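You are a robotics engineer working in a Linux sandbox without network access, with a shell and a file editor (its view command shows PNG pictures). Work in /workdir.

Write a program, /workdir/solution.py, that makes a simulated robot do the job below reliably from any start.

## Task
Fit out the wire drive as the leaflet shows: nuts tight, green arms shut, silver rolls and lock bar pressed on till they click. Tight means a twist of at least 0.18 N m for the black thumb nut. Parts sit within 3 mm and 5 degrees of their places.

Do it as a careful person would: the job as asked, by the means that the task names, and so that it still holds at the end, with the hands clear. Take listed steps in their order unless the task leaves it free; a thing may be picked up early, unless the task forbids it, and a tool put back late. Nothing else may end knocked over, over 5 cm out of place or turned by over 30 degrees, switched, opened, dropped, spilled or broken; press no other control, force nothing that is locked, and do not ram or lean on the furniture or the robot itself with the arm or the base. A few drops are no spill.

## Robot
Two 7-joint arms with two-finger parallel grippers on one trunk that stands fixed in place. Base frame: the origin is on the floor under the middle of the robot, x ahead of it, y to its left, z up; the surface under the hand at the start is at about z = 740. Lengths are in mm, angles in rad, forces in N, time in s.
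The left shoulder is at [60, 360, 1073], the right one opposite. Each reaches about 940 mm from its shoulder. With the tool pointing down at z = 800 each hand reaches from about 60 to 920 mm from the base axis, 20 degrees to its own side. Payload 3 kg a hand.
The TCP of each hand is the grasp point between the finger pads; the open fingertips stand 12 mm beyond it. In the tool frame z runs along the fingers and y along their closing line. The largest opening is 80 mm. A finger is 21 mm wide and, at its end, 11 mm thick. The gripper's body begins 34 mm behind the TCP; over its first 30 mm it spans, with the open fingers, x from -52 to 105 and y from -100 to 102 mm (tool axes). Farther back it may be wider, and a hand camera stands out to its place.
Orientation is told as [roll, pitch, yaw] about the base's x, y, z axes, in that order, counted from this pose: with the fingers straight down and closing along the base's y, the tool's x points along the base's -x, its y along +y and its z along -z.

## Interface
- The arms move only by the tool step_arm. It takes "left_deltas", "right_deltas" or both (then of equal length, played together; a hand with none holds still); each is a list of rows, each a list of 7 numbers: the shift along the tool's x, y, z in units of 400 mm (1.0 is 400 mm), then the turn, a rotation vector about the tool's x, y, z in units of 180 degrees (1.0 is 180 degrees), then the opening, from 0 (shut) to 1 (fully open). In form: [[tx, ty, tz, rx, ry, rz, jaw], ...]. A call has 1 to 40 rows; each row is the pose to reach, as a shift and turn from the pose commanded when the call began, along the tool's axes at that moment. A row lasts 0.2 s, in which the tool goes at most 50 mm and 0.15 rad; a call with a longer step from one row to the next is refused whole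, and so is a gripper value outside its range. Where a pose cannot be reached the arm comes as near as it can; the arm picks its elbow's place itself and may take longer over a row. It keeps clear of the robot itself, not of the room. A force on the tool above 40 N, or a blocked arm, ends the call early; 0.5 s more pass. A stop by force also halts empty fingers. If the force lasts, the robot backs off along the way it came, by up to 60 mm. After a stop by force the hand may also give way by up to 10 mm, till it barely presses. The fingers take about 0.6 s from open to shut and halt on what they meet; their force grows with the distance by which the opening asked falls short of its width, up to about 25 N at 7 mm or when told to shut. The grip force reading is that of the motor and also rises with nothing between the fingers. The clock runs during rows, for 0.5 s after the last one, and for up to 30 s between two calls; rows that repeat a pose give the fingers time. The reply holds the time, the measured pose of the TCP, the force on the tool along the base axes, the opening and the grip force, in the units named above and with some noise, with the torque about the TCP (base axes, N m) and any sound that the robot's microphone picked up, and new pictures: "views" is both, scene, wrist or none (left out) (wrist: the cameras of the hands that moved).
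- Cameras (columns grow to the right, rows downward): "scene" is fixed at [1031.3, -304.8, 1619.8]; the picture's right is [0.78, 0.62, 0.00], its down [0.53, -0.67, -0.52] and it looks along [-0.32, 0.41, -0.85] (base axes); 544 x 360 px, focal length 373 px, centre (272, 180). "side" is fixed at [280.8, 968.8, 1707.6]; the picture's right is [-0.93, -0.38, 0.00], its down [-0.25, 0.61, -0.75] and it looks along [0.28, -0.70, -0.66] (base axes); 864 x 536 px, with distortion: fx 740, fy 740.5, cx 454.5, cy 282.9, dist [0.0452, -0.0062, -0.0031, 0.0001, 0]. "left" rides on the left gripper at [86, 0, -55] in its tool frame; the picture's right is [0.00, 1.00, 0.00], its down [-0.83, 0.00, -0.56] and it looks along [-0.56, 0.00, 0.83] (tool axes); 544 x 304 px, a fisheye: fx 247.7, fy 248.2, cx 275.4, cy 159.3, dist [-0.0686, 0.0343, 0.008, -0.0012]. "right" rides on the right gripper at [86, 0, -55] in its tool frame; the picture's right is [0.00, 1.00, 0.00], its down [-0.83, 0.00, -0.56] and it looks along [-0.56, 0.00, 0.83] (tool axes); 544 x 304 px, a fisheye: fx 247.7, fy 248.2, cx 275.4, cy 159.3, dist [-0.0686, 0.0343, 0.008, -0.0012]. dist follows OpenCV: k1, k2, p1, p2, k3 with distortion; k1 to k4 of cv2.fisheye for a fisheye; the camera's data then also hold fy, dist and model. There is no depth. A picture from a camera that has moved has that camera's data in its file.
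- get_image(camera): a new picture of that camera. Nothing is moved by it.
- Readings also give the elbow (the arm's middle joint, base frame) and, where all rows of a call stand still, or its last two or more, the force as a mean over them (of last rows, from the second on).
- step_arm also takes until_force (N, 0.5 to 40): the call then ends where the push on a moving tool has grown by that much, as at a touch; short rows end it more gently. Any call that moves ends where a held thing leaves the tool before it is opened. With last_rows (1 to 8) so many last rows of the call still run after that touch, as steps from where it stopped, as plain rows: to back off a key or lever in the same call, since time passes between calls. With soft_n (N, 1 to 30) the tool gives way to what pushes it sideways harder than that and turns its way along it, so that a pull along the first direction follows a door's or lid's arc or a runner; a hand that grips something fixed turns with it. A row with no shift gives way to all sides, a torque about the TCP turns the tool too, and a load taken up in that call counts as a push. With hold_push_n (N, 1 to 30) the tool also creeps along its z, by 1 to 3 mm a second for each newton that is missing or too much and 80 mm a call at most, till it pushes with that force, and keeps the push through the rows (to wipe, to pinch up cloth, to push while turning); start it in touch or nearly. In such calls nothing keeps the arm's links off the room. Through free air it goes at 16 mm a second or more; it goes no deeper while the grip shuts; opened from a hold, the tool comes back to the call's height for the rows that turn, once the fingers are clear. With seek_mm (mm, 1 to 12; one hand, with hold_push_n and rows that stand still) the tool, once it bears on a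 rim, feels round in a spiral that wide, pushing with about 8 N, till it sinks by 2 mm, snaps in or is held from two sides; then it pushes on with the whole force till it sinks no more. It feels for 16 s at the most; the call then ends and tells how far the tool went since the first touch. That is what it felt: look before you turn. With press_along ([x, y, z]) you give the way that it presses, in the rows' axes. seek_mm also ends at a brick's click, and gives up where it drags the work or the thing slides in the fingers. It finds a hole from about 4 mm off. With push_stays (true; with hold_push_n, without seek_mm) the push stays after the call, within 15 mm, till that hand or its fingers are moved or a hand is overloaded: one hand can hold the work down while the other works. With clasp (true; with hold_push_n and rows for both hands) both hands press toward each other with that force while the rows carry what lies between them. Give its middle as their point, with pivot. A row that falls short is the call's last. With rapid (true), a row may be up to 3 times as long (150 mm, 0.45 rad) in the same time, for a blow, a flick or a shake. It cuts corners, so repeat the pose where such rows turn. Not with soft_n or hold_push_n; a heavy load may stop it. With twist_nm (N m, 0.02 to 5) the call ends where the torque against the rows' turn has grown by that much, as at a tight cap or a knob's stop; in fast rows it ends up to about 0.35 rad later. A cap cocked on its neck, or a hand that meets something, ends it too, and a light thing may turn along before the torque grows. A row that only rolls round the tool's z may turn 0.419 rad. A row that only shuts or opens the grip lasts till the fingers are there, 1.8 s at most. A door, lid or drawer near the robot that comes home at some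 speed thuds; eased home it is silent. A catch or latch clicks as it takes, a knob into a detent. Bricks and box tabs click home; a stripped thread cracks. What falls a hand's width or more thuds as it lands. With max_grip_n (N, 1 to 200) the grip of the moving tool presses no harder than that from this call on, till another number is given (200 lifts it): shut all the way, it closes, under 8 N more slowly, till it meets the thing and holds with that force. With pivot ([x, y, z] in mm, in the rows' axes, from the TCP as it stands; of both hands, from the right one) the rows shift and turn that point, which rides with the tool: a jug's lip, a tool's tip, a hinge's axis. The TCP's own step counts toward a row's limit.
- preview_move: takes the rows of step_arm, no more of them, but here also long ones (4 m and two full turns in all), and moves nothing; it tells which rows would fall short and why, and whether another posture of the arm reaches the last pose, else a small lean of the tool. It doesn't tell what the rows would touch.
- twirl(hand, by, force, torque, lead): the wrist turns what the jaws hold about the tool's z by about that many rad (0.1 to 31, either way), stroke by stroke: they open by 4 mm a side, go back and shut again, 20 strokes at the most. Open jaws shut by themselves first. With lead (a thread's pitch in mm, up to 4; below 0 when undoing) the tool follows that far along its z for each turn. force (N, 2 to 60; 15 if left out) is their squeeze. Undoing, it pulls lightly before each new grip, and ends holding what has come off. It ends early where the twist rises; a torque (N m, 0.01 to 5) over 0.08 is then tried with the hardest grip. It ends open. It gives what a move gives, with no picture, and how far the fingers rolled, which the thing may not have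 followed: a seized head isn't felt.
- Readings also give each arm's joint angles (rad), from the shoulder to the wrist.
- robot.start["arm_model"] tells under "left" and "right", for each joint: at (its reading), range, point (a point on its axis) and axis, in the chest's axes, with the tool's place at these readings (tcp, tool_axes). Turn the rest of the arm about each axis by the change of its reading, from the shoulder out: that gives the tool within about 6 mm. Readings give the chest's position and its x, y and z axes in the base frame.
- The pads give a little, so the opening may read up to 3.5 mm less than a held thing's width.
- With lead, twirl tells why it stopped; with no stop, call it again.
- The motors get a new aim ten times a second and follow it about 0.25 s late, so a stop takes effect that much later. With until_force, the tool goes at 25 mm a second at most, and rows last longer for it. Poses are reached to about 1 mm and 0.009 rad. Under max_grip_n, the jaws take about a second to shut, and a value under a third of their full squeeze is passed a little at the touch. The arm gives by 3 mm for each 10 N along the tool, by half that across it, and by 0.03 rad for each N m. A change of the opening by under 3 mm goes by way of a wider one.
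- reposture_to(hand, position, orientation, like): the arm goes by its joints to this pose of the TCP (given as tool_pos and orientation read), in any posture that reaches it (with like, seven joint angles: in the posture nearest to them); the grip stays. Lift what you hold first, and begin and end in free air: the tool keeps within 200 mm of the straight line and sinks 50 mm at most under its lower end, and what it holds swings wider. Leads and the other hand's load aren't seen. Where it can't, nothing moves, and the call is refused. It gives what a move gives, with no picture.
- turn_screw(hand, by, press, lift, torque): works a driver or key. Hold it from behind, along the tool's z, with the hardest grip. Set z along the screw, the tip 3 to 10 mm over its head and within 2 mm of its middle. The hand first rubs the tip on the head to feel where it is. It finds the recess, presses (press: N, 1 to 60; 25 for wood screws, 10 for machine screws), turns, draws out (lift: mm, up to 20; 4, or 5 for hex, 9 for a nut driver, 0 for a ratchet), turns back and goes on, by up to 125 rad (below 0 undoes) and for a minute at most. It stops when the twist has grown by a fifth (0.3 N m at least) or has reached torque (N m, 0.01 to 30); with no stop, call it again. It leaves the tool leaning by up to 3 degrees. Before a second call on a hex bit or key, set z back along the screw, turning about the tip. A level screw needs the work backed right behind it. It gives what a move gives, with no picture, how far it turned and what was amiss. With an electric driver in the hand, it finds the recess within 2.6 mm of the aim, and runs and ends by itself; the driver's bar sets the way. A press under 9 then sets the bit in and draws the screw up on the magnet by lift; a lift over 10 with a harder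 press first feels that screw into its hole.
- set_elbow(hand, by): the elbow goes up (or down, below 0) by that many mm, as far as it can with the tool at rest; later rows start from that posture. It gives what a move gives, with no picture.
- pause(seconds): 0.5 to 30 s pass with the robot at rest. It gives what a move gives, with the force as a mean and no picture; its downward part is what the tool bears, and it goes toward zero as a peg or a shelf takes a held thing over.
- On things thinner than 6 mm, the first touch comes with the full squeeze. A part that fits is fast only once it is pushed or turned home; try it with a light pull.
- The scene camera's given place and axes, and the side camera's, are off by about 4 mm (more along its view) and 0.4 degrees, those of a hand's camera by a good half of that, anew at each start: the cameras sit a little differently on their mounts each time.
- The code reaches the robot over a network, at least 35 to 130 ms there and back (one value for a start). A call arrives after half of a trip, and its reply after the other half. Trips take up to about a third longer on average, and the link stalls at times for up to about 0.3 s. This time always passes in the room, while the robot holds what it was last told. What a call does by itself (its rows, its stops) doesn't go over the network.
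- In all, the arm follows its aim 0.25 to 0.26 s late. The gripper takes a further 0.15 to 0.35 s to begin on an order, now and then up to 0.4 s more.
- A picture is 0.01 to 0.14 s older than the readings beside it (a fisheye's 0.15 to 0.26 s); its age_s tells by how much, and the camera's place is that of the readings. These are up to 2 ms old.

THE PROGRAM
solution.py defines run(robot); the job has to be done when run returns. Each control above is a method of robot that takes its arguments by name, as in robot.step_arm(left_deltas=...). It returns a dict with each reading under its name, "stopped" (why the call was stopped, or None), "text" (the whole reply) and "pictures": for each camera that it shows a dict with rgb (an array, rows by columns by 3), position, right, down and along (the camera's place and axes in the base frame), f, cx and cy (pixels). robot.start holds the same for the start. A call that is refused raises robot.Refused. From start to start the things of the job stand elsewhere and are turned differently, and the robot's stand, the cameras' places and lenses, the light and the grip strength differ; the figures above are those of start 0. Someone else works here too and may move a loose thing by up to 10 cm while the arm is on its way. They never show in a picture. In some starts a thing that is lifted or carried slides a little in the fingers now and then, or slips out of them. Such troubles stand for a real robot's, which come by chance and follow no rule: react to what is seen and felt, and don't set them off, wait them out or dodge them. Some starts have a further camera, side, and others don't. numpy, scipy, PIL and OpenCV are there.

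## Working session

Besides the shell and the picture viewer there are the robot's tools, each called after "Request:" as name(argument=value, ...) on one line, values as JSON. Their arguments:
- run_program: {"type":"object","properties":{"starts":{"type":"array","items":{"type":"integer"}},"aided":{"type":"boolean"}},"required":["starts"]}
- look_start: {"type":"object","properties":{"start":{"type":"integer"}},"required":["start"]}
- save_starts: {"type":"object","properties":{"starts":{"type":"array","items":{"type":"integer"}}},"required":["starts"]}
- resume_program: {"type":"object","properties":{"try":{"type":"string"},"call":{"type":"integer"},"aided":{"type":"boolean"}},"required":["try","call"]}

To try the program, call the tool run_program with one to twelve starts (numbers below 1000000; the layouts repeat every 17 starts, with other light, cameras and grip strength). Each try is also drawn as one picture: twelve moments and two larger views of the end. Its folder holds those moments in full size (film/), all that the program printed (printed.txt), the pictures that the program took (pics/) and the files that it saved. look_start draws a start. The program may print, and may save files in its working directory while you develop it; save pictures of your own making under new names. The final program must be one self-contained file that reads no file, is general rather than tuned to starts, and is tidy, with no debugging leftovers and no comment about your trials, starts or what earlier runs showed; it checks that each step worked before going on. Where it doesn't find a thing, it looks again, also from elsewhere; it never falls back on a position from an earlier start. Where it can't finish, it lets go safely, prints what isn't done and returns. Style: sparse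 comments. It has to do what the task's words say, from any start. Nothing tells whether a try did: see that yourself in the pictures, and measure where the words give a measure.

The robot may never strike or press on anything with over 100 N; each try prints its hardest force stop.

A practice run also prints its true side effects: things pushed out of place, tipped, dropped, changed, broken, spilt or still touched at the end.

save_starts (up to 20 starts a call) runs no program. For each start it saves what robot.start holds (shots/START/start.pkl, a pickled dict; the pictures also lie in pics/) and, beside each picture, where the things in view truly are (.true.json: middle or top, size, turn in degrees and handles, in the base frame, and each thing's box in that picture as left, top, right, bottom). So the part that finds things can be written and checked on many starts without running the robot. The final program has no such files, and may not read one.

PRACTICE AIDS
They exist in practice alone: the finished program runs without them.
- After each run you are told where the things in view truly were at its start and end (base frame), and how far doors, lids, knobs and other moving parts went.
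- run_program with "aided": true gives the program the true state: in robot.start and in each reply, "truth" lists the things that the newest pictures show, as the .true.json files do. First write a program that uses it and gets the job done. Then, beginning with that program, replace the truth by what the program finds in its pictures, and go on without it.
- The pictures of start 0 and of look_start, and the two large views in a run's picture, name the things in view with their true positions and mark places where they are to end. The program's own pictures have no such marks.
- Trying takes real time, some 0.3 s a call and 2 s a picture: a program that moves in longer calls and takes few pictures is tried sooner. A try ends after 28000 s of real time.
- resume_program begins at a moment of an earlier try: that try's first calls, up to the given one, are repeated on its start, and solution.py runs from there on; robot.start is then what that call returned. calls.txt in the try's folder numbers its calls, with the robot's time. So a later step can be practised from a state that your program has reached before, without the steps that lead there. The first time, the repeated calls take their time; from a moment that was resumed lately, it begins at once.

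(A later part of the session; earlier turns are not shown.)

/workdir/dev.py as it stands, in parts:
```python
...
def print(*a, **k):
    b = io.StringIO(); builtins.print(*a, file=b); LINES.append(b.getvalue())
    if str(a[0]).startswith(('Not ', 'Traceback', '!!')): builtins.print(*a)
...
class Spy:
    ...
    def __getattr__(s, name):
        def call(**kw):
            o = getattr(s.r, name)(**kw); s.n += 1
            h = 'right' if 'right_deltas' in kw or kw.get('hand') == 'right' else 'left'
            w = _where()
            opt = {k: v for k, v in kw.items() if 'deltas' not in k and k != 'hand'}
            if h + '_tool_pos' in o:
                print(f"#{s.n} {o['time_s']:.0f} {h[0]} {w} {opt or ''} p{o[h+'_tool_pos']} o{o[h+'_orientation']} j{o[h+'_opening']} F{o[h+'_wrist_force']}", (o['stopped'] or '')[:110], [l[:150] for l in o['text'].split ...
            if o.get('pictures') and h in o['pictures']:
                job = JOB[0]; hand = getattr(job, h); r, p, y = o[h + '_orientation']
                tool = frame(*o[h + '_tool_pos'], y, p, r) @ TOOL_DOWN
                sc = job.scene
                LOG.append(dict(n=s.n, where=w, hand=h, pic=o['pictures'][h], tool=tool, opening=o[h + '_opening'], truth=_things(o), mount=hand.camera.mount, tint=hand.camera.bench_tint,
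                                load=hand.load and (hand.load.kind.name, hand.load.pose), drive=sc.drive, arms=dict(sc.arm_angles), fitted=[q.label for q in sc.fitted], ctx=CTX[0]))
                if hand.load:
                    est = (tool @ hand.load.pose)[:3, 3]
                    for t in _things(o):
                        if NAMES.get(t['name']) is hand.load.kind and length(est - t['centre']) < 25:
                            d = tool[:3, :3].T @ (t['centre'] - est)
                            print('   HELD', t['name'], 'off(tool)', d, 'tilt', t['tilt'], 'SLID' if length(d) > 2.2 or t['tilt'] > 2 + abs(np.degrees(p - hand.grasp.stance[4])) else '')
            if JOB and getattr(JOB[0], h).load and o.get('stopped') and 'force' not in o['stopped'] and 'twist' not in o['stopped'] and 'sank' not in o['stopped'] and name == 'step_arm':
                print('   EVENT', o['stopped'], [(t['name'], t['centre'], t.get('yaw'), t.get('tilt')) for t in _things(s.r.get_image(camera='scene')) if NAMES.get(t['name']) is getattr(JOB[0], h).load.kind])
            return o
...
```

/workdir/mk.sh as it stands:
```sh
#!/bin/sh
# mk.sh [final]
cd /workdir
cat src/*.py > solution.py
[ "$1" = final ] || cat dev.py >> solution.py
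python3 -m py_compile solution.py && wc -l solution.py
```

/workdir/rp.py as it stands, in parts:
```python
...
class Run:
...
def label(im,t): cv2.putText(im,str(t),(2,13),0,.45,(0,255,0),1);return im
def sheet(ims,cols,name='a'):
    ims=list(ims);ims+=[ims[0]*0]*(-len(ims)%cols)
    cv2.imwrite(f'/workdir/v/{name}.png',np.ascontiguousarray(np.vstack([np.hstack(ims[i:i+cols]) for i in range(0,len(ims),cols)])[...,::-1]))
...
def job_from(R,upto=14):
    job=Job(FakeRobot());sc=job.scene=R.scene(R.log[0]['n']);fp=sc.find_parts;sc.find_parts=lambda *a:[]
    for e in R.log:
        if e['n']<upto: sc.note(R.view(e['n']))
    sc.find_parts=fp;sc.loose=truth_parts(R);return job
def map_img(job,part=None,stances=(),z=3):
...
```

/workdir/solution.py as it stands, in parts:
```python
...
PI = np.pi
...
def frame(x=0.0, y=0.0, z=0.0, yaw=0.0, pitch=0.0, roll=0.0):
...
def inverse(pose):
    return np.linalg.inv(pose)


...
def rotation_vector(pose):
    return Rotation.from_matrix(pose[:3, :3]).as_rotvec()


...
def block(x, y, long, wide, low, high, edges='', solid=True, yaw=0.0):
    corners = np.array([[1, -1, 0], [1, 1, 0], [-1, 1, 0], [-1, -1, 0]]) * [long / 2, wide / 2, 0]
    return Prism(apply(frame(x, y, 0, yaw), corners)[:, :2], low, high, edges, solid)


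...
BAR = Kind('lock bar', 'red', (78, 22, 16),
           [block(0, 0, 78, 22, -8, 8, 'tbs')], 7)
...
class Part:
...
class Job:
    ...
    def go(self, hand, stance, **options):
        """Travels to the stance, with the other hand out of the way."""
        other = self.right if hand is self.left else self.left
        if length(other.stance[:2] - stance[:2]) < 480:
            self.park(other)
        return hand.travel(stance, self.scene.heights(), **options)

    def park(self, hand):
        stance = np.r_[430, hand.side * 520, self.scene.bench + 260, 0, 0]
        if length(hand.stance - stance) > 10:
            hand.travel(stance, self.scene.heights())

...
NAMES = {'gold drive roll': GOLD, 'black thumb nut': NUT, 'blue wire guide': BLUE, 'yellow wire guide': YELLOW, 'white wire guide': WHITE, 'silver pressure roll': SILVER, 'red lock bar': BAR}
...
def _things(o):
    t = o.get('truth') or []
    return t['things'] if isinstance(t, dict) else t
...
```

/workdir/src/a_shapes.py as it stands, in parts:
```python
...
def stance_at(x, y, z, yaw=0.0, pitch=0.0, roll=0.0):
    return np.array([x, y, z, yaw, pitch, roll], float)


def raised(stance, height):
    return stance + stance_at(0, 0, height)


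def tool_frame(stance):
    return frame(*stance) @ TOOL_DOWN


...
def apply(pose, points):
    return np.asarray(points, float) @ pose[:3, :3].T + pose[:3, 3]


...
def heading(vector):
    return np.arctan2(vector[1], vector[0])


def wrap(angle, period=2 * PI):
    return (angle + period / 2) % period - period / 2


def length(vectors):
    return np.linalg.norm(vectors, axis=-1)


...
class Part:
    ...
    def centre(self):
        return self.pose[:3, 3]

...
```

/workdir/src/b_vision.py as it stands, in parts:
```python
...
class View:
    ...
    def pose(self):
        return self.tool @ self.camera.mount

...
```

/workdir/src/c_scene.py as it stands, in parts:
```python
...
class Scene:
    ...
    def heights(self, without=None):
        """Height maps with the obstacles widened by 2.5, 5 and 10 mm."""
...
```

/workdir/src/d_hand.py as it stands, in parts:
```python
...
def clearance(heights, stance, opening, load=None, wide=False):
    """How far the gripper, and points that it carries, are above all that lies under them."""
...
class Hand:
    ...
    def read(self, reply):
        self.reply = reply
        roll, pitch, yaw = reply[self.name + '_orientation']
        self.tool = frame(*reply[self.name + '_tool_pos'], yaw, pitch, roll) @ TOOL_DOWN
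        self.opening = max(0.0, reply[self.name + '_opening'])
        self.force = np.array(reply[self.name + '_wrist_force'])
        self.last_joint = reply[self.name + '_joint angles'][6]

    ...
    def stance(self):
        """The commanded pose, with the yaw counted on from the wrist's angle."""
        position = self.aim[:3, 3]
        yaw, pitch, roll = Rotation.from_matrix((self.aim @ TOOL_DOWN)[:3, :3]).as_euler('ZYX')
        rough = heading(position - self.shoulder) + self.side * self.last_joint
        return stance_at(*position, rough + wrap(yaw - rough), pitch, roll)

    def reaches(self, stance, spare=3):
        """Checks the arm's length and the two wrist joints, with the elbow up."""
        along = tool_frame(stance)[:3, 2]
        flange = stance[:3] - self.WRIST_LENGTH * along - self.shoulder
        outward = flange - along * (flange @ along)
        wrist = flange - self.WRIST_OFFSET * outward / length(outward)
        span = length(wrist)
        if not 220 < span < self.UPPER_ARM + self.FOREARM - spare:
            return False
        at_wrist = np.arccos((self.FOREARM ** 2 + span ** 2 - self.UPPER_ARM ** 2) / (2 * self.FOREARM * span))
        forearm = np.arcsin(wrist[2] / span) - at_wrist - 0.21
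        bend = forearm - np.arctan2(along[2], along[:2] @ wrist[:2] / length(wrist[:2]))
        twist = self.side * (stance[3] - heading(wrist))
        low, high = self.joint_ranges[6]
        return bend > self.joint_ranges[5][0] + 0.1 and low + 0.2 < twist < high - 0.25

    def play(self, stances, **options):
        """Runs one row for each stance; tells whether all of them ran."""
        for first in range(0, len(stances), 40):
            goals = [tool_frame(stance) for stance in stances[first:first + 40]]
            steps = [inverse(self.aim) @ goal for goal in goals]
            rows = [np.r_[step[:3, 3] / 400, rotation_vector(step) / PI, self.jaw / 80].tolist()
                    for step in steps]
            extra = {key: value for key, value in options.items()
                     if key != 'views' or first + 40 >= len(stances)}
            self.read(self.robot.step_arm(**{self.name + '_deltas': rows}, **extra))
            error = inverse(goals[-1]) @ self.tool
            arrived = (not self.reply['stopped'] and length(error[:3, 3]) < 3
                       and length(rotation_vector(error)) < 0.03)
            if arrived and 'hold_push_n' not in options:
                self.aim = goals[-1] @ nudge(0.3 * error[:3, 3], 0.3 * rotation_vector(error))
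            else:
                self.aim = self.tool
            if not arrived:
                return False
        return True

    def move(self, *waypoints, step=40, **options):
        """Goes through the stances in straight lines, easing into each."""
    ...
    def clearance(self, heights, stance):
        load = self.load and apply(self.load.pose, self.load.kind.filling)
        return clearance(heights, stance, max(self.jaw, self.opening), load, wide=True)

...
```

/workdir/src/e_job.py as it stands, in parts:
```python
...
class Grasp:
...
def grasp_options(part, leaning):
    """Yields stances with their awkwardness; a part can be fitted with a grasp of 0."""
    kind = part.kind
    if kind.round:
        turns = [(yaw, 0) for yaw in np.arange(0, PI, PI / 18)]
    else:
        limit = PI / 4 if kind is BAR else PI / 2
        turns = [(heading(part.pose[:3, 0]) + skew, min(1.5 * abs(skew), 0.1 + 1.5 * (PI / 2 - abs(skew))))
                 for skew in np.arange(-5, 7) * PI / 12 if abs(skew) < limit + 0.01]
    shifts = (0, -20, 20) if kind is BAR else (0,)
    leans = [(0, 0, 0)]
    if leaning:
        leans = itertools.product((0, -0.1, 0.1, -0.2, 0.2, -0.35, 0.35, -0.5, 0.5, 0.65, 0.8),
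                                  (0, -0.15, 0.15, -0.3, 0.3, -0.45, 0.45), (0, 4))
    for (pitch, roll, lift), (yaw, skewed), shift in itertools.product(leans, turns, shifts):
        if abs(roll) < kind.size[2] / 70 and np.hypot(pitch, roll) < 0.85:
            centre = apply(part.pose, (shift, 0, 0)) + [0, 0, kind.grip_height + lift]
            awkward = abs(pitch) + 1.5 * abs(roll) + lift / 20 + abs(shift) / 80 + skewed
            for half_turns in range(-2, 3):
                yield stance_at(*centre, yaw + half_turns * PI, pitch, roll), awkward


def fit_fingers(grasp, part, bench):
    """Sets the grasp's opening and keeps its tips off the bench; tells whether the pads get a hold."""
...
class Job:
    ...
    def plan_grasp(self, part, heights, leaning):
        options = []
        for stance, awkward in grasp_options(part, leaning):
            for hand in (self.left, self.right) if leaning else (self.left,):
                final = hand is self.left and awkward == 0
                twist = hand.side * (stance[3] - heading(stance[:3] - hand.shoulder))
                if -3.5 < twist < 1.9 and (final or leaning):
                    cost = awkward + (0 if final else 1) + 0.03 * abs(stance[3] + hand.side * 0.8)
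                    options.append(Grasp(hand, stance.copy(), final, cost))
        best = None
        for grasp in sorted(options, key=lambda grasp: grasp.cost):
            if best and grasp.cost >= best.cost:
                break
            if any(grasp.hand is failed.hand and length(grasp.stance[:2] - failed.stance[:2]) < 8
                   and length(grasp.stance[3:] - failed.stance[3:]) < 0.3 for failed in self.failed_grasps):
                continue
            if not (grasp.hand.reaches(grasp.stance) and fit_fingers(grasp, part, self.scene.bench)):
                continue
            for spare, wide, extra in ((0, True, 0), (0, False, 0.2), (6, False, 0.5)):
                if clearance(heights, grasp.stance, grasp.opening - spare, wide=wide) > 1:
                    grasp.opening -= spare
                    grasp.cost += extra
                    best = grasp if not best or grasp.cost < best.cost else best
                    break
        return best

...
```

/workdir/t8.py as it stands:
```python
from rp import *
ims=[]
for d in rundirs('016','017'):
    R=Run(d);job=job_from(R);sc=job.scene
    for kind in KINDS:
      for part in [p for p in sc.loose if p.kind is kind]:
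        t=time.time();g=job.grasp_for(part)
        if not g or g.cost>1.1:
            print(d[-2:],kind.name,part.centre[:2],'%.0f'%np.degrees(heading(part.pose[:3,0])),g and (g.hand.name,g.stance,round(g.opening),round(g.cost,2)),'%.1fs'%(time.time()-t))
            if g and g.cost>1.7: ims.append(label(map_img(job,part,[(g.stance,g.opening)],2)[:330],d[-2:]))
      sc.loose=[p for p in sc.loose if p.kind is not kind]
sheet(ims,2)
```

```bash
cd /workdir && cat > t10.py <<'E'
from rp import *
ims=[]
for s,xy in [(27,(898,-193)),(30,(939,241))]:
    R=Run(s);job=job_from(R);sc=job.scene
    part=min(sc.loose,key=lambda p:length(p.centre[:2]-xy));sc.loose=[part];H=sc.heights(without=part);res=[]
    for st,awk in grasp_options(part,True):
        h=job.right if xy[1]<0 else job.left
        if not -3.5<st[3]*h.side<1.9 or not h.reaches(st,-25): continue
        g=Grasp(h,st.copy(),False,awk);ok=fit_fingers(g,part,sc.bench)
        sp=max([q for q in range(-25,20) if h.reaches(g.stance,q)],default=-99)
        res.append((clearance(H,g.stance,g.opening-6),sp,ok,awk,g.stance,g.opening))
    res.sort(key=lambda r:-min(r[0],2)*.2-min(r[1],4)-3*r[2]);print(len(res))
    for r in res[:8]: print('   ',round(r[0],1),*r[1:])
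    ims.append(label(map_img(job,part,[(r[4],r[5]) for r in res[:1]],2)[:330],s))
sheet(ims,2)
E
python3 t10.py; python3 -c "
import pickle;s=pickle.load(open('shots/0/start.pkl','rb'));print(s['arm_model']['left'])"
```

```text
85
    2.9 15 False 1.9030972450961725 [ 898.   -193.    764.25    0.96   -0.5    -0.15] 80.0
    2.9 15 False 2.1530972450961725 [ 894.53 -173.3   764.      0.96   -0.5    -0.15] 76.06846335666796
    2.9 14 False 2.1530972450961725 [ 901.47 -212.7   764.25    0.96   -0.5    -0.15] 80.0
    2.9 4 False 1.5103981633974484 [ 898.   -193.    763.25    1.22   -0.5    -0.15] 64.68736975692582
    2.9 4 False 1.7603981633974484 [ 894.53 -173.3   762.87    1.22   -0.5    -0.15] 58.91024248947633
    2.9 15 False 2.1030972450961727 [ 898.   -193.    764.25    0.96   -0.5    -0.15] 80.0
    2.9 15 False 2.3530972450961727 [ 894.53 -173.3   763.54    0.96   -0.5    -0.15] 69.17065824081828
    2.9 14 False 2.3530972450961727 [ 901.47 -212.7   764.25    0.96   -0.5    -0.15] 80.0
51
    -29.1 7 True 1.325 [939.   241.   773.    -3.28   0.8    0.15] 42.41798540951379
    -9.6 0 True 2.1603981633974483 [939.   241.   773.    -1.19  -0.5    0.45] 51.41215901843361
    -33.1 5 True 1.125 [939.   241.   769.    -3.28   0.8    0.15] 42.37171227639078
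    -36.6 2 True 2.017699081698724 [939.   241.   773.    -3.02   0.65   0.45] 53.053453674995325
    -39.4 2 True 1.8176990816987242 [939.   241.   770.24  -3.02   0.65   0.45] 52.89955633515831
    -50.2 7 True 1.1 [939.   241.   773.    -3.28   0.8    0.  ] 38.000000000000114
    -54.2 6 True 0.9 [939.   241.   769.    -3.28   0.8    0.  ] 38.000000000000114
    -40.2 1 True 1.175 [939.   241.   773.    -3.28   0.65   0.15] 42.33184581408841
{'at': [0.05445, -0.25482, 0.08203, 2.2993, 0.02339, 1.09642, 0.12322], 'range': [[-2.86234, 2.86234], [-1.72788, 1.72788], [-2.86234, 2.86234], [0.10472, 3.03687], [-2.86234, 2.86234], [-0.57596, 3.12414], [-3.64774, 2.07694]], 'point': [[60.0, 360.0, 0.0], [60.0, 360.0, 0.0], [-19.5, 364.3, 305.8], [59.6, 353.3, 326.5], [435.7, 304.7, 224.5], [435.7, 304.7, 224.5], [523.1, 293.9, 117.5]], 'axis': [[0.0, 0.0, -1.0], [0.0545, 0.9985, 0.0], [0.2517, -0.0137, -0.9677], [0.1335, 0.9908, 0.0207], [-0.8828, 0.1094, 0.4568], [0.123, 0.9924, -0.0001], [-0.0001, 0.0001, 1.0]], 'slides': [False, False, False, False, False, False, False], 'tcp': [523.1, 293.9, 17.5], 'tool_axes': [[-1.0, 0.0, -0.0001], [0.0, 1.0, -0.0001], [0.0001, -0.0001, -1.0]]}<string>:783: RuntimeWarning: invalid value encountered in arccos
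```

View /workdir/runs/017_start30/film.png

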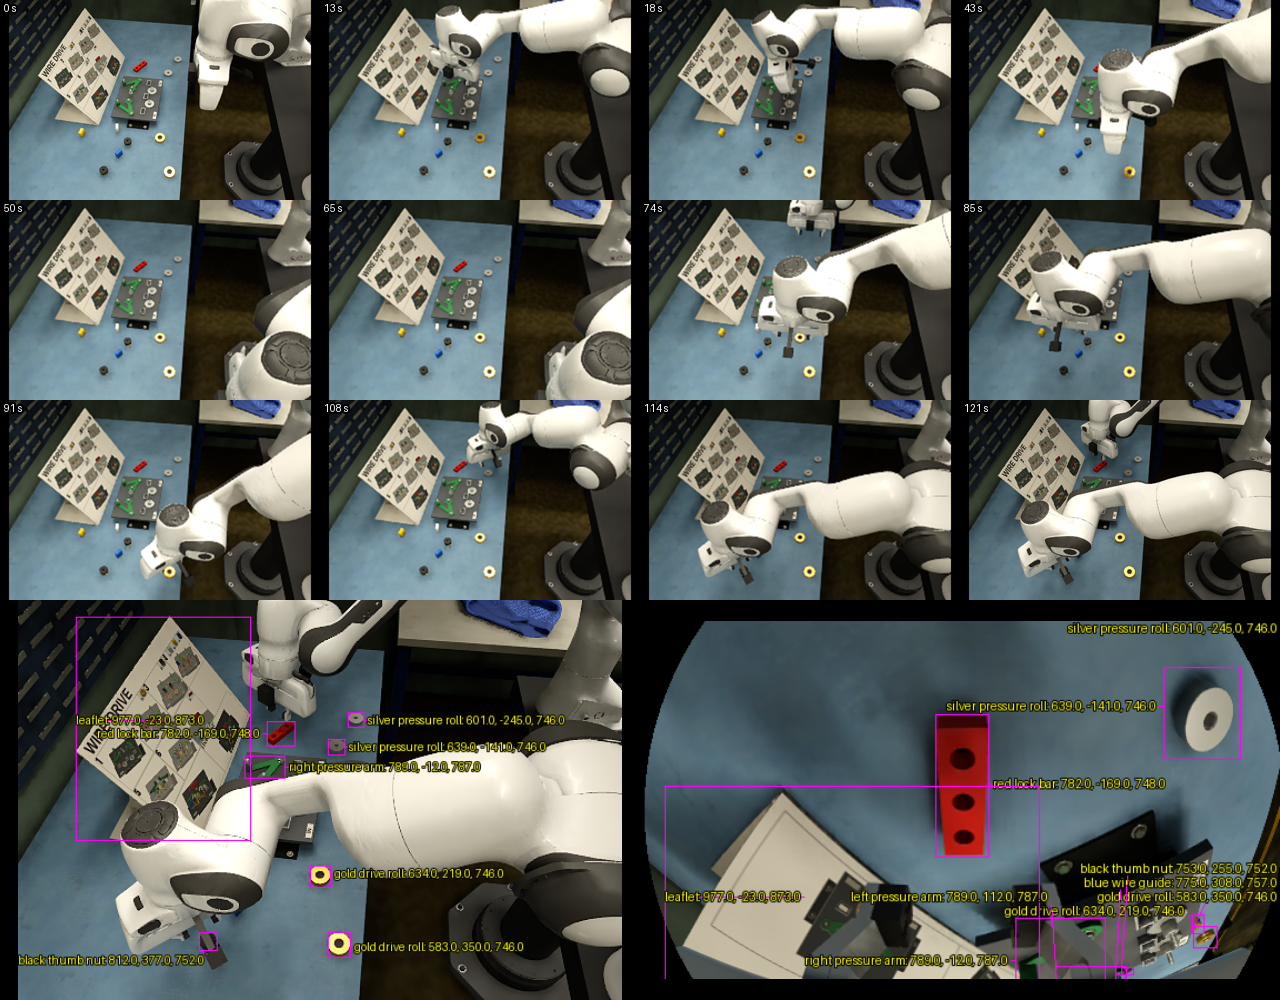

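```bash
cd /workdir && python3 - <<'E'
s=open('src/d_hand.py').read()
a=s.index("    def reaches");b=s.index("    def play")
s=s[:a]+'''    def reaches(self, stance, spare=3):
        """Checks the arm's length and the two wrist joints, with the elbow up."""
        across, _, along = tool_frame(stance)[:3, :3].T
        flange = stance[:3] - self.WRIST_LENGTH * along - self.shoulder
        outward = flange - along * (flange @ along)
        wrist = flange - self.WRIST_OFFSET * outward / length(outward)
        span = length(wrist)
        if not 220 < span < self.UPPER_ARM + self.FOREARM - spare:
            return False
        at_wrist = np.arccos((self.FOREARM ** 2 + span ** 2 - self.UPPER_ARM ** 2) / (2 * self.FOREARM * span))
        forearm = np.arcsin(wrist[2] / span) - at_wrist - 0.21
        bend = forearm - np.arctan2(along[2], along[:2] @ wrist[:2] / length(wrist[:2]))
        rough = stance[3] - heading(wrist)
        twist = rough + wrap(np.arctan2(np.cross(outward, across) @ along, -outward @ across) - rough)
        low, high = self.joint_ranges[6]
        return bend > self.joint_ranges[5][0] + 0.1 and low + 0.2 < self.side * twist < high - 0.25

'''+s[b:]
open('src/d_hand.py','w').write(s)
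E
cat > t10.py <<'E'
from rp import *
import warnings;warnings.simplefilter('ignore')
ims=[]
for s,xy in [(27,(898,-193)),(30,(939,241)),(33,(944,286))]:
    R=Run(s);job=job_from(R);sc=job.scene
    part=min(sc.loose,key=lambda p:length(p.centre[:2]-xy));sc.loose=[part];H=sc.heights(without=part);res=[]
    h=job.right if xy[1]<0 else job.left
    for yaw,p,r,l,sh in itertools.product(np.arange(-3.9,3.9,.1),np.arange(-.6,1.21,.1),np.arange(-.7,.71,.1),(0,4),(0,-25,25) if part.kind is BAR else (0,)):
        st=stance_at(*apply(part.pose,(sh,0,part.kind.grip_height+l)),yaw,p,r)
        if np.hypot(p,r)<.3 or not h.reaches(st,0): continue
        g=Grasp(h,st.copy(),False,0);ok=fit_fingers(g,part,sc.bench)
        if not ok: continue
        sp=max([q for q in range(0,20,2) if h.reaches(g.stance,q)],default=-99)
        res.append((clearance(H,g.stance,g.opening-6),sp,ok,g.stance,g.opening))
    res.sort(key=lambda r:-min(r[0],2.5)*2-min(r[1],6)+abs(r[3][5])*3+abs(r[3][4]));print(len(res))
    for r in res[:7]: print('   ',round(r[0],1),*r[1:])
E
python3 t10.py
```

```text
65
    3.7 10 True [ 893.66 -168.38  759.      0.9    -0.6    -0.  ] 77.67790764664278
    2.5 6 True [ 902.34 -217.62  757.88   -2.1     0.8    -0.  ] 73.22131634767834
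    3.6 6 True [ 902.34 -217.62  759.     -2.1     0.8    -0.  ] 68.17416183513615
    2.5 4 True [ 893.66 -168.38  757.82    1.     -0.6    -0.  ] 74.65784752501736
    3.7 4 True [ 893.66 -168.38  759.      1.     -0.6    -0.  ] 69.36777986270317
    3.9 2 True [ 893.66 -168.38  759.      0.9    -0.5    -0.  ] 77.67790764664278
    2.5 2 True [ 898.   -193.    757.82    1.     -0.6    -0.  ] 77.77763101817686
1518
    3.9 6 True [939.  241.  773.    2.5   1.1  -0. ] 40.81311851862051
    2.5 6 True [939.  241.  773.    2.6   1.1   0.1] 42.133549099734864
    2.5 6 True [939.  241.  773.    2.4   1.1  -0.1] 42.252215009043994
    2.5 6 True [939.  241.  773.    2.5   1.1  -0.1] 42.10901867844768
    3.7 6 True [939.  241.  773.    2.2   1.   -0.3] 46.32143274184682
    6.0 6 True [939.  241.  773.    2.1   0.9  -0.4] 50.6645078086317
    2.0 6 True [939.  241.  769.    2.1   0.9  -0.4] 50.55692277600656
1546
    13.7 6 True [944.  286.  769.   -3.3   0.8  -0. ] 40.09021749224371
    17.7 6 True [944.  286.  773.   -3.3   0.8  -0. ] 40.09021749224371
    13.7 6 True [944.  286.  769.   -3.2   0.8  -0. ] 40.58573228126966
    17.7 6 True [944.  286.  773.   -3.2   0.8  -0. ] 40.58573228126954
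    13.7 6 True [944.  286.  769.   -3.1   0.8  -0. ] 40.815611221415736
    17.7 6 True [944.  286.  773.   -3.1   0.8  -0. ] 40.815611221415736
    17.7 6 True [944.  286.  773.   -3.    0.8  -0. ] 40.77755743830011
```

```bash
cd /workdir && sed -i 's/for s,xy in .*/for s,xy in [(30,(939,241))]:/; s/    for r in res\[:7\].*/    for lo in np.arange(-4,4,.5):\n        for r in [r for r in res if lo<=r[3][3]<lo+.5][:2]: print("   ",round(r[0],1),*r[1:])/' t10.py && python3 t10.py
```

```text
1518
    -35.2 2 True [939.  241.  773.   -3.6   1.   -0.3] 43.89895838323446
    -37.1 0 True [939.  241.  773.   -3.8   1.   -0.5] 47.80749652851614
    -30.6 6 True [939.  241.  773.   -3.3   0.8   0.1] 40.98280977658942
    -30.3 2 True [939.  241.  773.   -3.1   1.    0.2] 41.76990370064959
    -22.7 6 True [939.  241.  773.   -2.8   0.8   0.6] 55.377862887796574
    -23.7 6 True [939.   241.   771.98  -2.8    0.8    0.6 ] 55.203022799086995
    -59.6 2 True [939.  241.  773.   -2.5   0.9   0.6] 53.33012532801797
    -62.7 0 True [939.   241.   769.89  -2.5    0.9    0.6 ] 53.17413093247518
    -0.7 0 True [939.   241.   774.44  -1.6   -0.3    0.6 ] 49.80480276980279
    -2.3 0 True [939.  241.  774.5  -1.6  -0.4   0.6] 50.28116871173961
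    1.5 4 True [939.  241.  773.   -1.2  -0.6   0.5] 54.003204115572316
    0.6 4 True [939.   241.   772.13  -1.2   -0.6    0.5 ] 54.5307867445149
    -18.8 2 True [939.  241.  773.   -1.   -0.6   0.4] 52.43087312220041
    -22.2 6 True [939.  241.  773.   -1.   -0.6   0.5] 57.43082360475955
    -60.5 0 True [939.  241.  773.   -0.5  -0.6   0.2] 46.66134240973042
    -64.5 0 True [939.  241.  769.   -0.5  -0.6   0.2] 46.87996757545784
    -41.8 0 True [939.  241.  773.    0.1  -0.6  -0.4] 52.540701676776536
    -45.9 2 True [939.  241.  773.    0.2  -0.6  -0.5] 56.90957233771661
    -81.9 6 True [939.   241.   773.03   0.5   -0.6   -0.5 ] 59.11965895193936
    -81.9 6 True [939.  241.  773.    0.5  -0.6  -0.5] 58.94379807562501
    -134.9 6 True [939.   241.   774.71   1.1   -0.6   -0.6 ] 55.992588403673835
    -134.9 6 True [939.   241.   774.66   1.1   -0.6   -0.6 ] 55.785468606792165
    0.1 6 True [939.  241.  773.    1.9   0.9  -0.5] 53.154233890851174
    7.8 0 True [939.  241.  773.    1.9   0.8  -0.4] 49.22735406747961
    2.5 6 True [939.  241.  773.    2.4   1.1  -0.1] 42.252215009043994
    3.7 6 True [939.  241.  773.    2.2   1.   -0.3] 46.32143274184682
    3.9 6 True [939.  241.  773.    2.5   1.1  -0. ] 40.81311851862051
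    2.5 6 True [939.  241.  773.    2.6   1.1   0.1] 42.133549099734864
    -4.9 6 True [939.  241.  773.    3.    1.2   0.3] 43.883662556407444
    -3.5 2 True [939.  241.  773.    3.    1.2   0.2] 42.20558481425394
    -14.9 2 True [939.  241.  769.    3.5   1.2   0.7] 47.515191631041944
```

```bash
cd /workdir && cat > base_exp.py <<'E'

def true_scene(self, leaflet):
    sc = self.scene; sc.drive = frame(760.2, 50.05, 779.8); sc.bench = 739.8
    sc.loose = [Part(NAMES[t['name']], frame(*t['centre'], np.radians(t['yaw']))) for t in _things(self.robot.start) if t['name'] in NAMES]
    x, y, yaw = leaflet
    sc.leaflet = [([block(96 + 0.05 * z, 0, 193 - 0.7 * z, 420, z, z + 12) for z in range(0, 265, 12)], frame(x, y, 740, np.radians(yaw + 90)) @ frame(-96))]
    sc.free[125:280, 150:500] = True
def preview(hand, stances):
    rows = []
    prev = hand.stance; path = []
    for st in stances:
        n = int(np.ceil(max(length(st[3:] - prev[3:]) / 0.5, 1)))
        path += list(np.linspace(prev, st, n + 1)[1:]); prev = st
    for st in path:
        step = inverse(hand.aim) @ tool_frame(st)
        rows.append(np.r_[step[:3, 3] / 400, rotation_vector(step) / PI, 1].tolist())
    o = hand.robot.r.preview_move(**{hand.name + '_deltas': rows})
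    return o, len(rows)
E
cat > exp.py <<'E'

def _exp(self):
    true_scene(self, (977, -23, -92)); L = self.left
    self.park(self.right)
    self.go(L, stance_at(760, 300, 900))
    for k, g in enumerate([(-1.2, -.5, .45), (-1.2, -.55, .5), (-1.6, -.3, .6), (-1.4, -.4, .55), (2.5, 1.1, 0), (2.2, 1, -.3), (2.1, .9, -.4), (-3.3, .8, 0), (-3.3, .65, 0), (-3.3, .5, 0), (0, -.5, 0), (0, -.6, 0), (0, -.4, 0)]):
        st = stance_at(939, 241, 773, *g)
        o, n = preview(L, [stance_at(780, 300, 880, g[0]), np.r_[780, 300, 880, g], raised(st, 60), st])
        if k == 0: print({a: b for a, b in o.items() if a != 'text'})
        print(g, max([q for q in range(-40, 30) if L.reaches(st, q)], default=None), n, o['text'])
Job.do = _exp
E
cat > mke.sh <<'E'
#!/bin/sh
cd /workdir; ./mk.sh; cat base_exp.py ${1:-exp.py} >> solution.py; python3 -m py_compile solution.py
E
chmod +x mke.sh; ./mke.sh
```

```text
1335 solution.py
```

Request:
run_program(starts=[30], aided=true)

```text
start 30: the program ran to its end; ended at 7 s after 15 calls; force stops 0; side effects: none; picture: runs/018_start30/film.png
truly, at the start (base frame, mm): gold drive roll middle [634.0, 219.0, 746.0], turned -76.0 degrees; gold drive roll middle [583.0, 350.0, 746.0], turned -95.0 degrees; blue wire guide middle [775.0, 308.0, 757.0], turned -124.0 degrees; yellow wire guide middle [939.0, 241.0, 757.0], turned -98.0 degrees; white wire guide middle [806.0, 202.0, 757.0], turned -76.0 degrees; black thumb nut middle [753.0, 255.0, 752.0], turned -75.0 degrees; silver pressure roll middle [639.0, -141.0, 746.0], turned -104.0 degrees; black thumb nut middle [812.0, 377.0, 752.0], turned -80.0 degrees; silver pressure roll middle [601.0, -245.0, 746.0], turned -115.0 degrees; red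 lock bar middle [782.0, -169.0, 748.0], turned -123.0 degrees; left pressure arm middle [789.0, 112.0, 787.0], turned to 45.0 degrees (shut 0.0, open 45.0); right pressure arm middle [789.0, -12.0, 787.0], turned to 45.0 degrees (shut 0.0, open 45.0)
truly, at the end (base frame, mm): gold drive roll middle [634.0, 219.0, 746.0], turned -76.0 degrees; gold drive roll middle [583.0, 350.0, 746.0], turned -95.0 degrees; blue wire guide middle [775.0, 308.0, 757.0], turned -124.0 degrees; yellow wire guide middle [939.0, 241.0, 757.0], turned -98.0 degrees; white wire guide middle [806.0, 202.0, 757.0], turned -76.0 degrees; black thumb nut middle [753.0, 255.0, 752.0], turned -75.0 degrees; silver pressure roll middle [639.0, -141.0, 746.0], turned -104.0 degrees; black thumb nut middle [812.0, 377.0, 752.0], turned -80.0 degrees; silver pressure roll middle [601.0, -245.0, 746.0], turned -115.0 degrees; red lock bar middle [782.0, -169.0, 748.0], turned -123.0 degrees; left pressure arm middle [789.0, 112.0, 787.0], turned to 45.0 degrees (shut 0.0, open 45.0); right pressure arm middle [789.0, -12.0, 787.0], turned to 45.0 degrees (shut 0.0, open 45.0); leaflet middle [977.0, -23.0, 873.0], turned -92.0 degrees
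truly, parts that move: left pressure arm turns from 0 (shut) to 45 (open) degrees: 45 at the start, 45 to 45 on the way, 45 at the end; right pressure arm turns from 0 (shut) to 45 (open) degrees: 45 at the start, 45 to 45 on the way, 45 at the end
solution.py:783: RuntimeWarning: invalid value encountered in arccos
  at_wrist = np.arccos((self.FOREARM ** 2 + span ** 2 - self.UPPER_ARM ** 2) / (2 * self.FOREARM * span))
cpu 1 wall 9 pics 0
```

```bash
cd /workdir && cat $(ls -d runs/*/ | tail -1)log.txt | cut -c1-600
```

```text
#1 3 r _exp>park>travel>move  p[430.5, -520.0, 998.9] o[0.0, 0.0, 0.0] j80.0 F[-0.9, -0.1, 0.5]  
#2 6 l _exp>go>travel>move  p[760.0, 299.5, 900.1] o[0.0, 0.002, 0.0] j79.8 F[0.0, 0.2, 0.1]  
{'stopped': None, 'every row is in reach': '', 'truth': [{'name': 'gold drive roll', 'centre': [634.0, 219.0, 746.0], 'size': [40.0, 40.0, 12.0], 'yaw': -76.0, 'tilt': 0, 'foot_top_z': [740.0, 752.0]}, {'name': 'gold drive roll', 'centre': [583.0, 350.0, 746.0], 'size': [40.0, 40.0, 12.0], 'yaw': -95.0, 'tilt': 0, 'foot_top_z': [740.0, 752.0]}, {'name': 'blue wire guide', 'centre': [775.0, 308.0, 757.0], 'size': [24.0, 12.0, 34.0], 'yaw': -124.0, 'tilt': 0, 'foot_top_z': [740.0, 774.0]}, {'name': 'yellow wire guide', 'centre': [939.0, 241.0, 757.0], 'size': [24.0, 12.0, 34.0], 'yaw': -98.0, 't
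(-1.2, -0.5, 0.45) 0 7 every row is in reach
(-1.2, -0.55, 0.5) 4 7 every row is in reach
(-1.6, -0.3, 0.6) 0 8 every row is in reach
(-1.4, -0.4, 0.55) 1 7 every row is in reach
(2.5, 1.1, 0) 6 11 every row is in reach
(2.2, 1, -0.3) 7 10 every row is in reach
(2.1, 0.9, -0.4) 7 9 every row is in reach
(-3.3, 0.8, 0) 7 11 left hand would fall short: row 7, 8, 9, 10, 11 (row 7: joint 7 at its end (1 is at the shoulder); short by 0.0 mm and 0.454 rad; another posture of the arm reaches the last pose)
(-3.3, 0.65, 0) 2 11 left hand would fall short: row 7, 8, 9, 10, 11 (row 7: joint 7 at its end (1 is at the shoulder); short by 0.0 mm and 0.454 rad; another posture of the arm reaches the last pose)
(-3.3, 0.5, 0) None 10 left hand would fall short: row 7, 8, 9, 10 (row 7: joint 7 at its end (1 is at the shoulder); short by 0.0 mm and 0.454 rad; no clear posture reaches the last pose from here)
(0, -0.5, 0) None 4 left hand would fall short: row 4 (row 4: the arm is stretched; short by 50.0 mm and 0.0 rad; no clear posture reaches the last pose from here)
(0, -0.6, 0) None 5 every row is in reach
(0, -0.4, 0) None 4 left hand would fall short: row 3, 4 (row 3: the arm is stretched; short by 12.0 mm and 0.0 rad; no clear posture reaches the last pose from here)
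```

```bash
cd /workdir && python3 - <<'E'
s=open('src/d_hand.py').read()
s=s.replace("""        for first in range(0, len(stances), 40):
            goals = [tool_frame(stance) for stance in stances[first:first + 40]]""","""        for first in range(0, len(stances), 24):
            goals = [tool_frame(stance) for stance in stances[first:first + 24]]""").replace("first + 40 >= len","first + 24 >= len")
open('src/d_hand.py','w').write(s)
E
cat > exp.py <<'E'

def _exp(self):
    true_scene(self, (977, -23, -92)); L = self.left
    self.park(self.right)
    for g in [(0, 0, 0), (0, -.5, 0), (-1.2, -.5, .45), (-3.0, .8, 0), (2.5, 1.1, 0), (2.1, .9, -.4)]:
        base = stance_at(760, 480, 830, *g)
        r = max(r for r in range(700, 1000) if L.reaches(base + stance_at(r - 760, 0, 0), 0))
        self.go(L, base + stance_at(r - 790, 0, 0))
        for d in (-8, 0, 6, 12, 20):
            st = base + stance_at(r - 760 + d, 0, 0)
            L.move(st, step=5); e = inverse(tool_frame(st)) @ L.tool
            print('   RES', g, r, d, L.tool[:3, 3] - st[:3], round(length(rotation_vector(e)), 3), L.reply['left_joint angles'], L.reply['stopped'])
        L.move(base + stance_at(r - 790, 0, 0))
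Job.do = _exp
E
./mke.sh
```

```text
1335 solution.py
```

Request:
run_program(starts=[30], aided=true)

```text
start 30: the program ran to its end; ended at 81 s after 47 calls; force stops 0; side effects: none; picture: runs/019_start30/film.png
truly, at the start (base frame, mm): gold drive roll middle [634.0, 219.0, 746.0], turned -76.0 degrees; gold drive roll middle [583.0, 350.0, 746.0], turned -95.0 degrees; blue wire guide middle [775.0, 308.0, 757.0], turned -124.0 degrees; yellow wire guide middle [939.0, 241.0, 757.0], turned -98.0 degrees; white wire guide middle [806.0, 202.0, 757.0], turned -76.0 degrees; black thumb nut middle [753.0, 255.0, 752.0], turned -75.0 degrees; silver pressure roll middle [639.0, -141.0, 746.0], turned -104.0 degrees; black thumb nut middle [812.0, 377.0, 752.0], turned -80.0 degrees; silver pressure roll middle [601.0, -245.0, 746.0], turned -115.0 degrees; red lock bar middle [782.0, -169.0, 748.0], turned -123.0 degrees; left pressure arm middle [789.0, 112.0, 787.0], turned to 45.0 degrees (shut 0.0, open 45.0); right pressure arm middle [789.0, -12.0, 787.0], turned to 45.0 degrees (shut 0.0, open 45.0)
truly, at the end (base frame, mm): gold drive roll middle [634.0, 219.0, 746.0], turned -76.0 degrees; gold drive roll middle [583.0, 350.0, 746.0], turned -95.0 degrees; blue wire guide middle [775.0, 308.0, 757.0], turned -124.0 degrees; yellow wire guide middle [939.0, 241.0, 757.0], turned -98.0 degrees; white wire guide middle [806.0, 202.0, 757.0], turned -76.0 degrees; black thumb nut middle [753.0, 255.0, 752.0], turned -75.0 degrees; silver pressure roll middle [639.0, -141.0, 746.0], turned -104.0 degrees; black thumb nut middle [812.0, 377.0, 752.0], turned -80.0 degrees; silver pressure roll middle [601.0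, -245.0, 746.0], turned -115.0 degrees; red lock bar middle [782.0, -169.0, 748.0], turned -123.0 degrees; left pressure arm middle [789.0, 112.0, 787.0], turned to 45.0 degrees (shut 0.0, open 45.0)
truly, parts that move: left pressure arm turns from 0 (shut) to 45 (open) degrees: 45 at the start, 45 to 45 on the way, 45 at the end; right pressure arm turns from 0 (shut) to 45 (open) degrees: 45 at the start, 45 to 45 on the way, 45 at the end
cpu 3 wall 43 pics 0
```

```bash
cd /workdir && grep -E "RES|Trace|Error" $(ls -d runs/*/ | tail -1)log.txt | cut -c1-250
```

```text
   RES (0, 0, 0) 857 -8 [-0.7 -0.3 -0.7] 0.0 [-0.145, 1.192, -0.014, 0.787, 0.014, 1.162, -0.155] None
   RES (0, 0, 0) 857 0 [-0.8  0.5 -0.3] 0.0 [-0.145, 1.304, -0.014, 0.581, 0.014, 1.257, -0.154] None
   RES (0, 0, 0) 857 6 [-5.6  0.6 -0.6] 0.0 [-0.147, 1.333, -0.014, 0.527, 0.014, 1.281, -0.154] None
   RES (0, 0, 0) 857 12 [-11.1  -0.6   0.7] 0.0 [-0.145, 1.361, -0.016, 0.475, 0.016, 1.307, -0.152] None
   RES (0, 0, 0) 857 20 [-19.4  -0.4   0.3] 0.0 [-0.145, 1.349, -0.014, 0.496, 0.014, 1.297, -0.152] None
   RES (0, -0.5, 0) 939 -8 [ 0.1  0.7 -1. ] 0.005 [-0.164, 1.299, 0.044, 0.766, 0.072, 0.585, -0.213] None
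   RES (0, -0.5, 0) 939 0 [-0.6  0.1  0.3] 0.005 [-0.159, 1.395, 0.04, 0.585, 0.066, 0.67, -0.202] None
   RES (0, -0.5, 0) 939 6 [-5.7  0.3 -0.1] 0.005 [-0.155, 1.475, 0.038, 0.436, 0.065, 0.737, -0.197] None
   RES (0, -0.5, 0) 939 12 [-11.6   0.1   0.8] 0.005 [-0.152, 1.477, 0.031, 0.431, 0.059, 0.74, -0.192] None
   RES (0, -0.5, 0) 939 20 [-19.4   0.6   0.6] 0.005 [-0.155, 1.452, 0.037, 0.476, 0.054, 0.719, -0.194] None
   RES (-1.2, -0.5, 0.45) 943 -8 [-0.1 -0.5 -0.4] 0.004 [-0.424, 1.386, 0.578, 0.77, -0.162, 0.545, -1.407] None
   RES (-1.2, -0.5, 0.45) 943 0 [-0.8 -0.7 -0.3] 0.004 [-0.36, 1.48, 0.576, 0.562, -0.154, 0.639, -1.422] None
   RES (-1.2, -0.5, 0.45) 943 6 [-5.6 -0.7 -0.3] 0.004 [-0.34, 1.506, 0.574, 0.503, -0.15, 0.663, -1.428] None
   RES (-1.2, -0.5, 0.45) 943 12 [-11.6  -0.2  -0.1] 0.004 [-0.342, 1.506, 0.574, 0.503, -0.15, 0.663, -1.428] None
   RES (-1.2, -0.5, 0.45) 943 20 [-19.8   0.   -0.1] 0.005 [-0.335, 1.485, 0.524, 0.527, -0.089, 0.653, -1.447] None
   RES (-3.0, 0.8, 0) 962 -8 [-0.2  0.1 -0.1] 0.004 [-0.321, 1.433, 0.382, 0.71, -0.731, 0.269, -2.784] None
   RES (-3.0, 0.8, 0) 962 0 [-0.1  0.   0. ] 0.002 [-0.241, 1.569, 0.368, 0.445, -0.55, 0.365, -2.957] None
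   RES (-3.0, 0.8, 0) 962 6 [-5.8 -0.3  0.5] 0.003 [-0.234, 1.566, 0.342, 0.449, -0.515, 0.36, -2.964] None
   RES (-3.0, 0.8, 0) 962 12 [-11.8  -0.4   0.5] 0.002 [-0.234, 1.566, 0.342, 0.449, -0.515, 0.361, -2.962] None
   RES (-3.0, 0.8, 0) 962 20 [-19.7  -0.5   0.5] 0.002 [-0.234, 1.564, 0.342, 0.449, -0.515, 0.361, -2.962] None
   RES (2.5, 1.1, 0) 946 -8 [ 0.   0.7 -0.5] 0.004 [-0.19, 1.4, -0.101, 0.654, 1.471, 0.796, 1.344] None
   RES (2.5, 1.1, 0) 946 0 [-1.9  1.4  1.1] 0.003 [-0.237, 1.573, 0.042, 0.367, 1.216, 0.787, 1.511] None
   RES (2.5, 1.1, 0) 946 6 [-7.8  1.5  0.8] 0.003 [-0.237, 1.573, 0.042, 0.367, 1.218, 0.789, 1.511] None
   RES (2.5, 1.1, 0) 946 12 [-13.    0.8   0.4] 0.004 [-0.243, 1.539, 0.072, 0.422, 1.21, 0.77, 1.484] None
   RES (2.5, 1.1, 0) 946 20 [-21.2   0.9   0.9] 0.005 [-0.243, 1.538, 0.072, 0.422, 1.208, 0.773, 1.485] None
   RES (2.1, 0.9, -0.4) 950 -8 [-0.4 -1.  -0.2] 0.005 [-0.223, 1.361, 0.093, 0.705, 1.096, 0.6, 1.264] None
   RES (2.1, 0.9, -0.4) 950 0 [-0.4 -0.1 -0.2] 0.004 [-0.211, 1.525, 0.065, 0.429, 0.998, 0.672, 1.41] None
   RES (2.1, 0.9, -0.4) 950 6 [-5.4 -1.   1.1] 0.008 [-0.227, 1.525, 0.141, 0.433, 0.909, 0.653, 1.428] None
   RES (2.1, 0.9, -0.4) 950 12 [-11.5  -1.1   1.1] 0.004 [-0.229, 1.525, 0.147, 0.433, 0.904, 0.654, 1.428] None
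   RES (2.1, 0.9, -0.4) 950 20 [-19.5  -1.1   1.1] 0.004 [-0.229, 1.525, 0.145, 0.433, 0.904, 0.654, 1.428] None
```

```bash
cd /workdir && python3 - <<'E'
s=open('src/e_job.py').read()
a=s.index("        limit = PI / 4 if kind is BAR");b=s.index("    for (pitch, roll, lift)")
s=s[:a]+'''        skews = np.arange(-7, 8) * 0.12 if kind is BAR else np.arange(-5, 7) * PI / 12
        turns = [(heading(part.pose[:3, 0]) + skew, min(1.5 * abs(skew), 0.1 + 1.5 * (PI / 2 - abs(skew))))
                 for skew in skews]
    shifts = (0, -24, 24) if kind is BAR else (0,)
    leans = [(0, 0, 0)]
    if leaning:
        leans = itertools.product((-0.56, -0.46, -0.35, -0.2, -0.1, 0, 0.1, 0.2, 0.35, 0.5, 0.65, 0.8, 0.95, 1.1),
                                  np.arange(-3, 4) * 0.15, (0, 4))
'''+s[b:]
s=s.replace("if abs(roll) < kind.size[2] / 70 and np.hypot(pitch, roll) < 0.85:","if abs(roll) < kind.size[2] / 70:")
s=s.replace("""                twist = hand.side * (stance[3] - heading(stance[:3] - hand.shoulder))
                if -3.5 < twist < 1.9 and (final or leaning):
""","""                if -3.8 < hand.side * stance[3] < 2.7 and (final or leaning):
""")
open('src/e_job.py','w').write(s)
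s=open('src/d_hand.py').read()
s=s.replace("def reaches(self, stance, spare=3)","def reaches(self, stance, spare=2)")
open('src/d_hand.py','w').write(s)
s=open('dev.py').read()
s=s.replace("t['tilt'] > 2 + abs(np.degrees(p - hand.grasp.stance[4]))","t['tilt'] > 2")
open('dev.py','w').write(s)
E
sed -i "s/if not g or g.cost>1.1:/if not g or g.cost>1.5:/" t8.py; python3 t8.py 2>&1 | cut -c1-200; ./mk.sh
```

```text
19 yellow guide [911. 292.] -117 ('left', array([911.  , 292.  , 769.  ,  -0.47,  -0.46,   0.  ]), 38, np.float64(1.57)) 0.2s
24 lock bar [ 907. -193.] -118 ('right', array([ 895.73, -214.19,  757.58,    0.96,   -0.56,    0.  ]), 40, np.float64(2.04)) 0.5s
17 gold roll [621. 275.] -108 ('left', array([621.  , 275.  , 757.67,  -1.05,  -0.46,   0.  ]), 55, np.float64(1.67)) 2.5s
17 gold roll [610. 283.] -105 ('left', array([610.  , 283.  , 755.25,  -0.7 ,   0.1 ,   0.  ]), 49, np.float64(1.6)) 2.0s
26 lock bar [ 883. -206.] -56 ('right', array([ 883.  , -206.  ,  760.84,   -0.74,   -0.2 ,    0.15]), 49, np.float64(1.83)) 0.4s
27 lock bar [ 898. -193.] -80 ('right', array([ 893.83, -169.36,  759.  ,    0.91,   -0.56,    0.  ]), 76, np.float64(3.26)) 1.5s
30 yellow guide [939. 241.] -98 ('left', array([939.  , 241.  , 773.  ,   2.48,   1.1 ,   0.  ]), 41, np.float64(3.28)) 1.0s
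33 yellow guide [944. 286.] -59 ('left', array([944.  , 286.  , 769.  ,  -2.6 ,   0.8 ,   0.15]), 42, np.float64(2.18)) 0.4s
33 lock bar [ 831. -168.] -71 ('right', array([ 823.19, -145.31,  755.72,    1.9 ,    0.2 ,    0.  ]), 36, np.float64(1.53)) 0.5s
1334 solution.py
```

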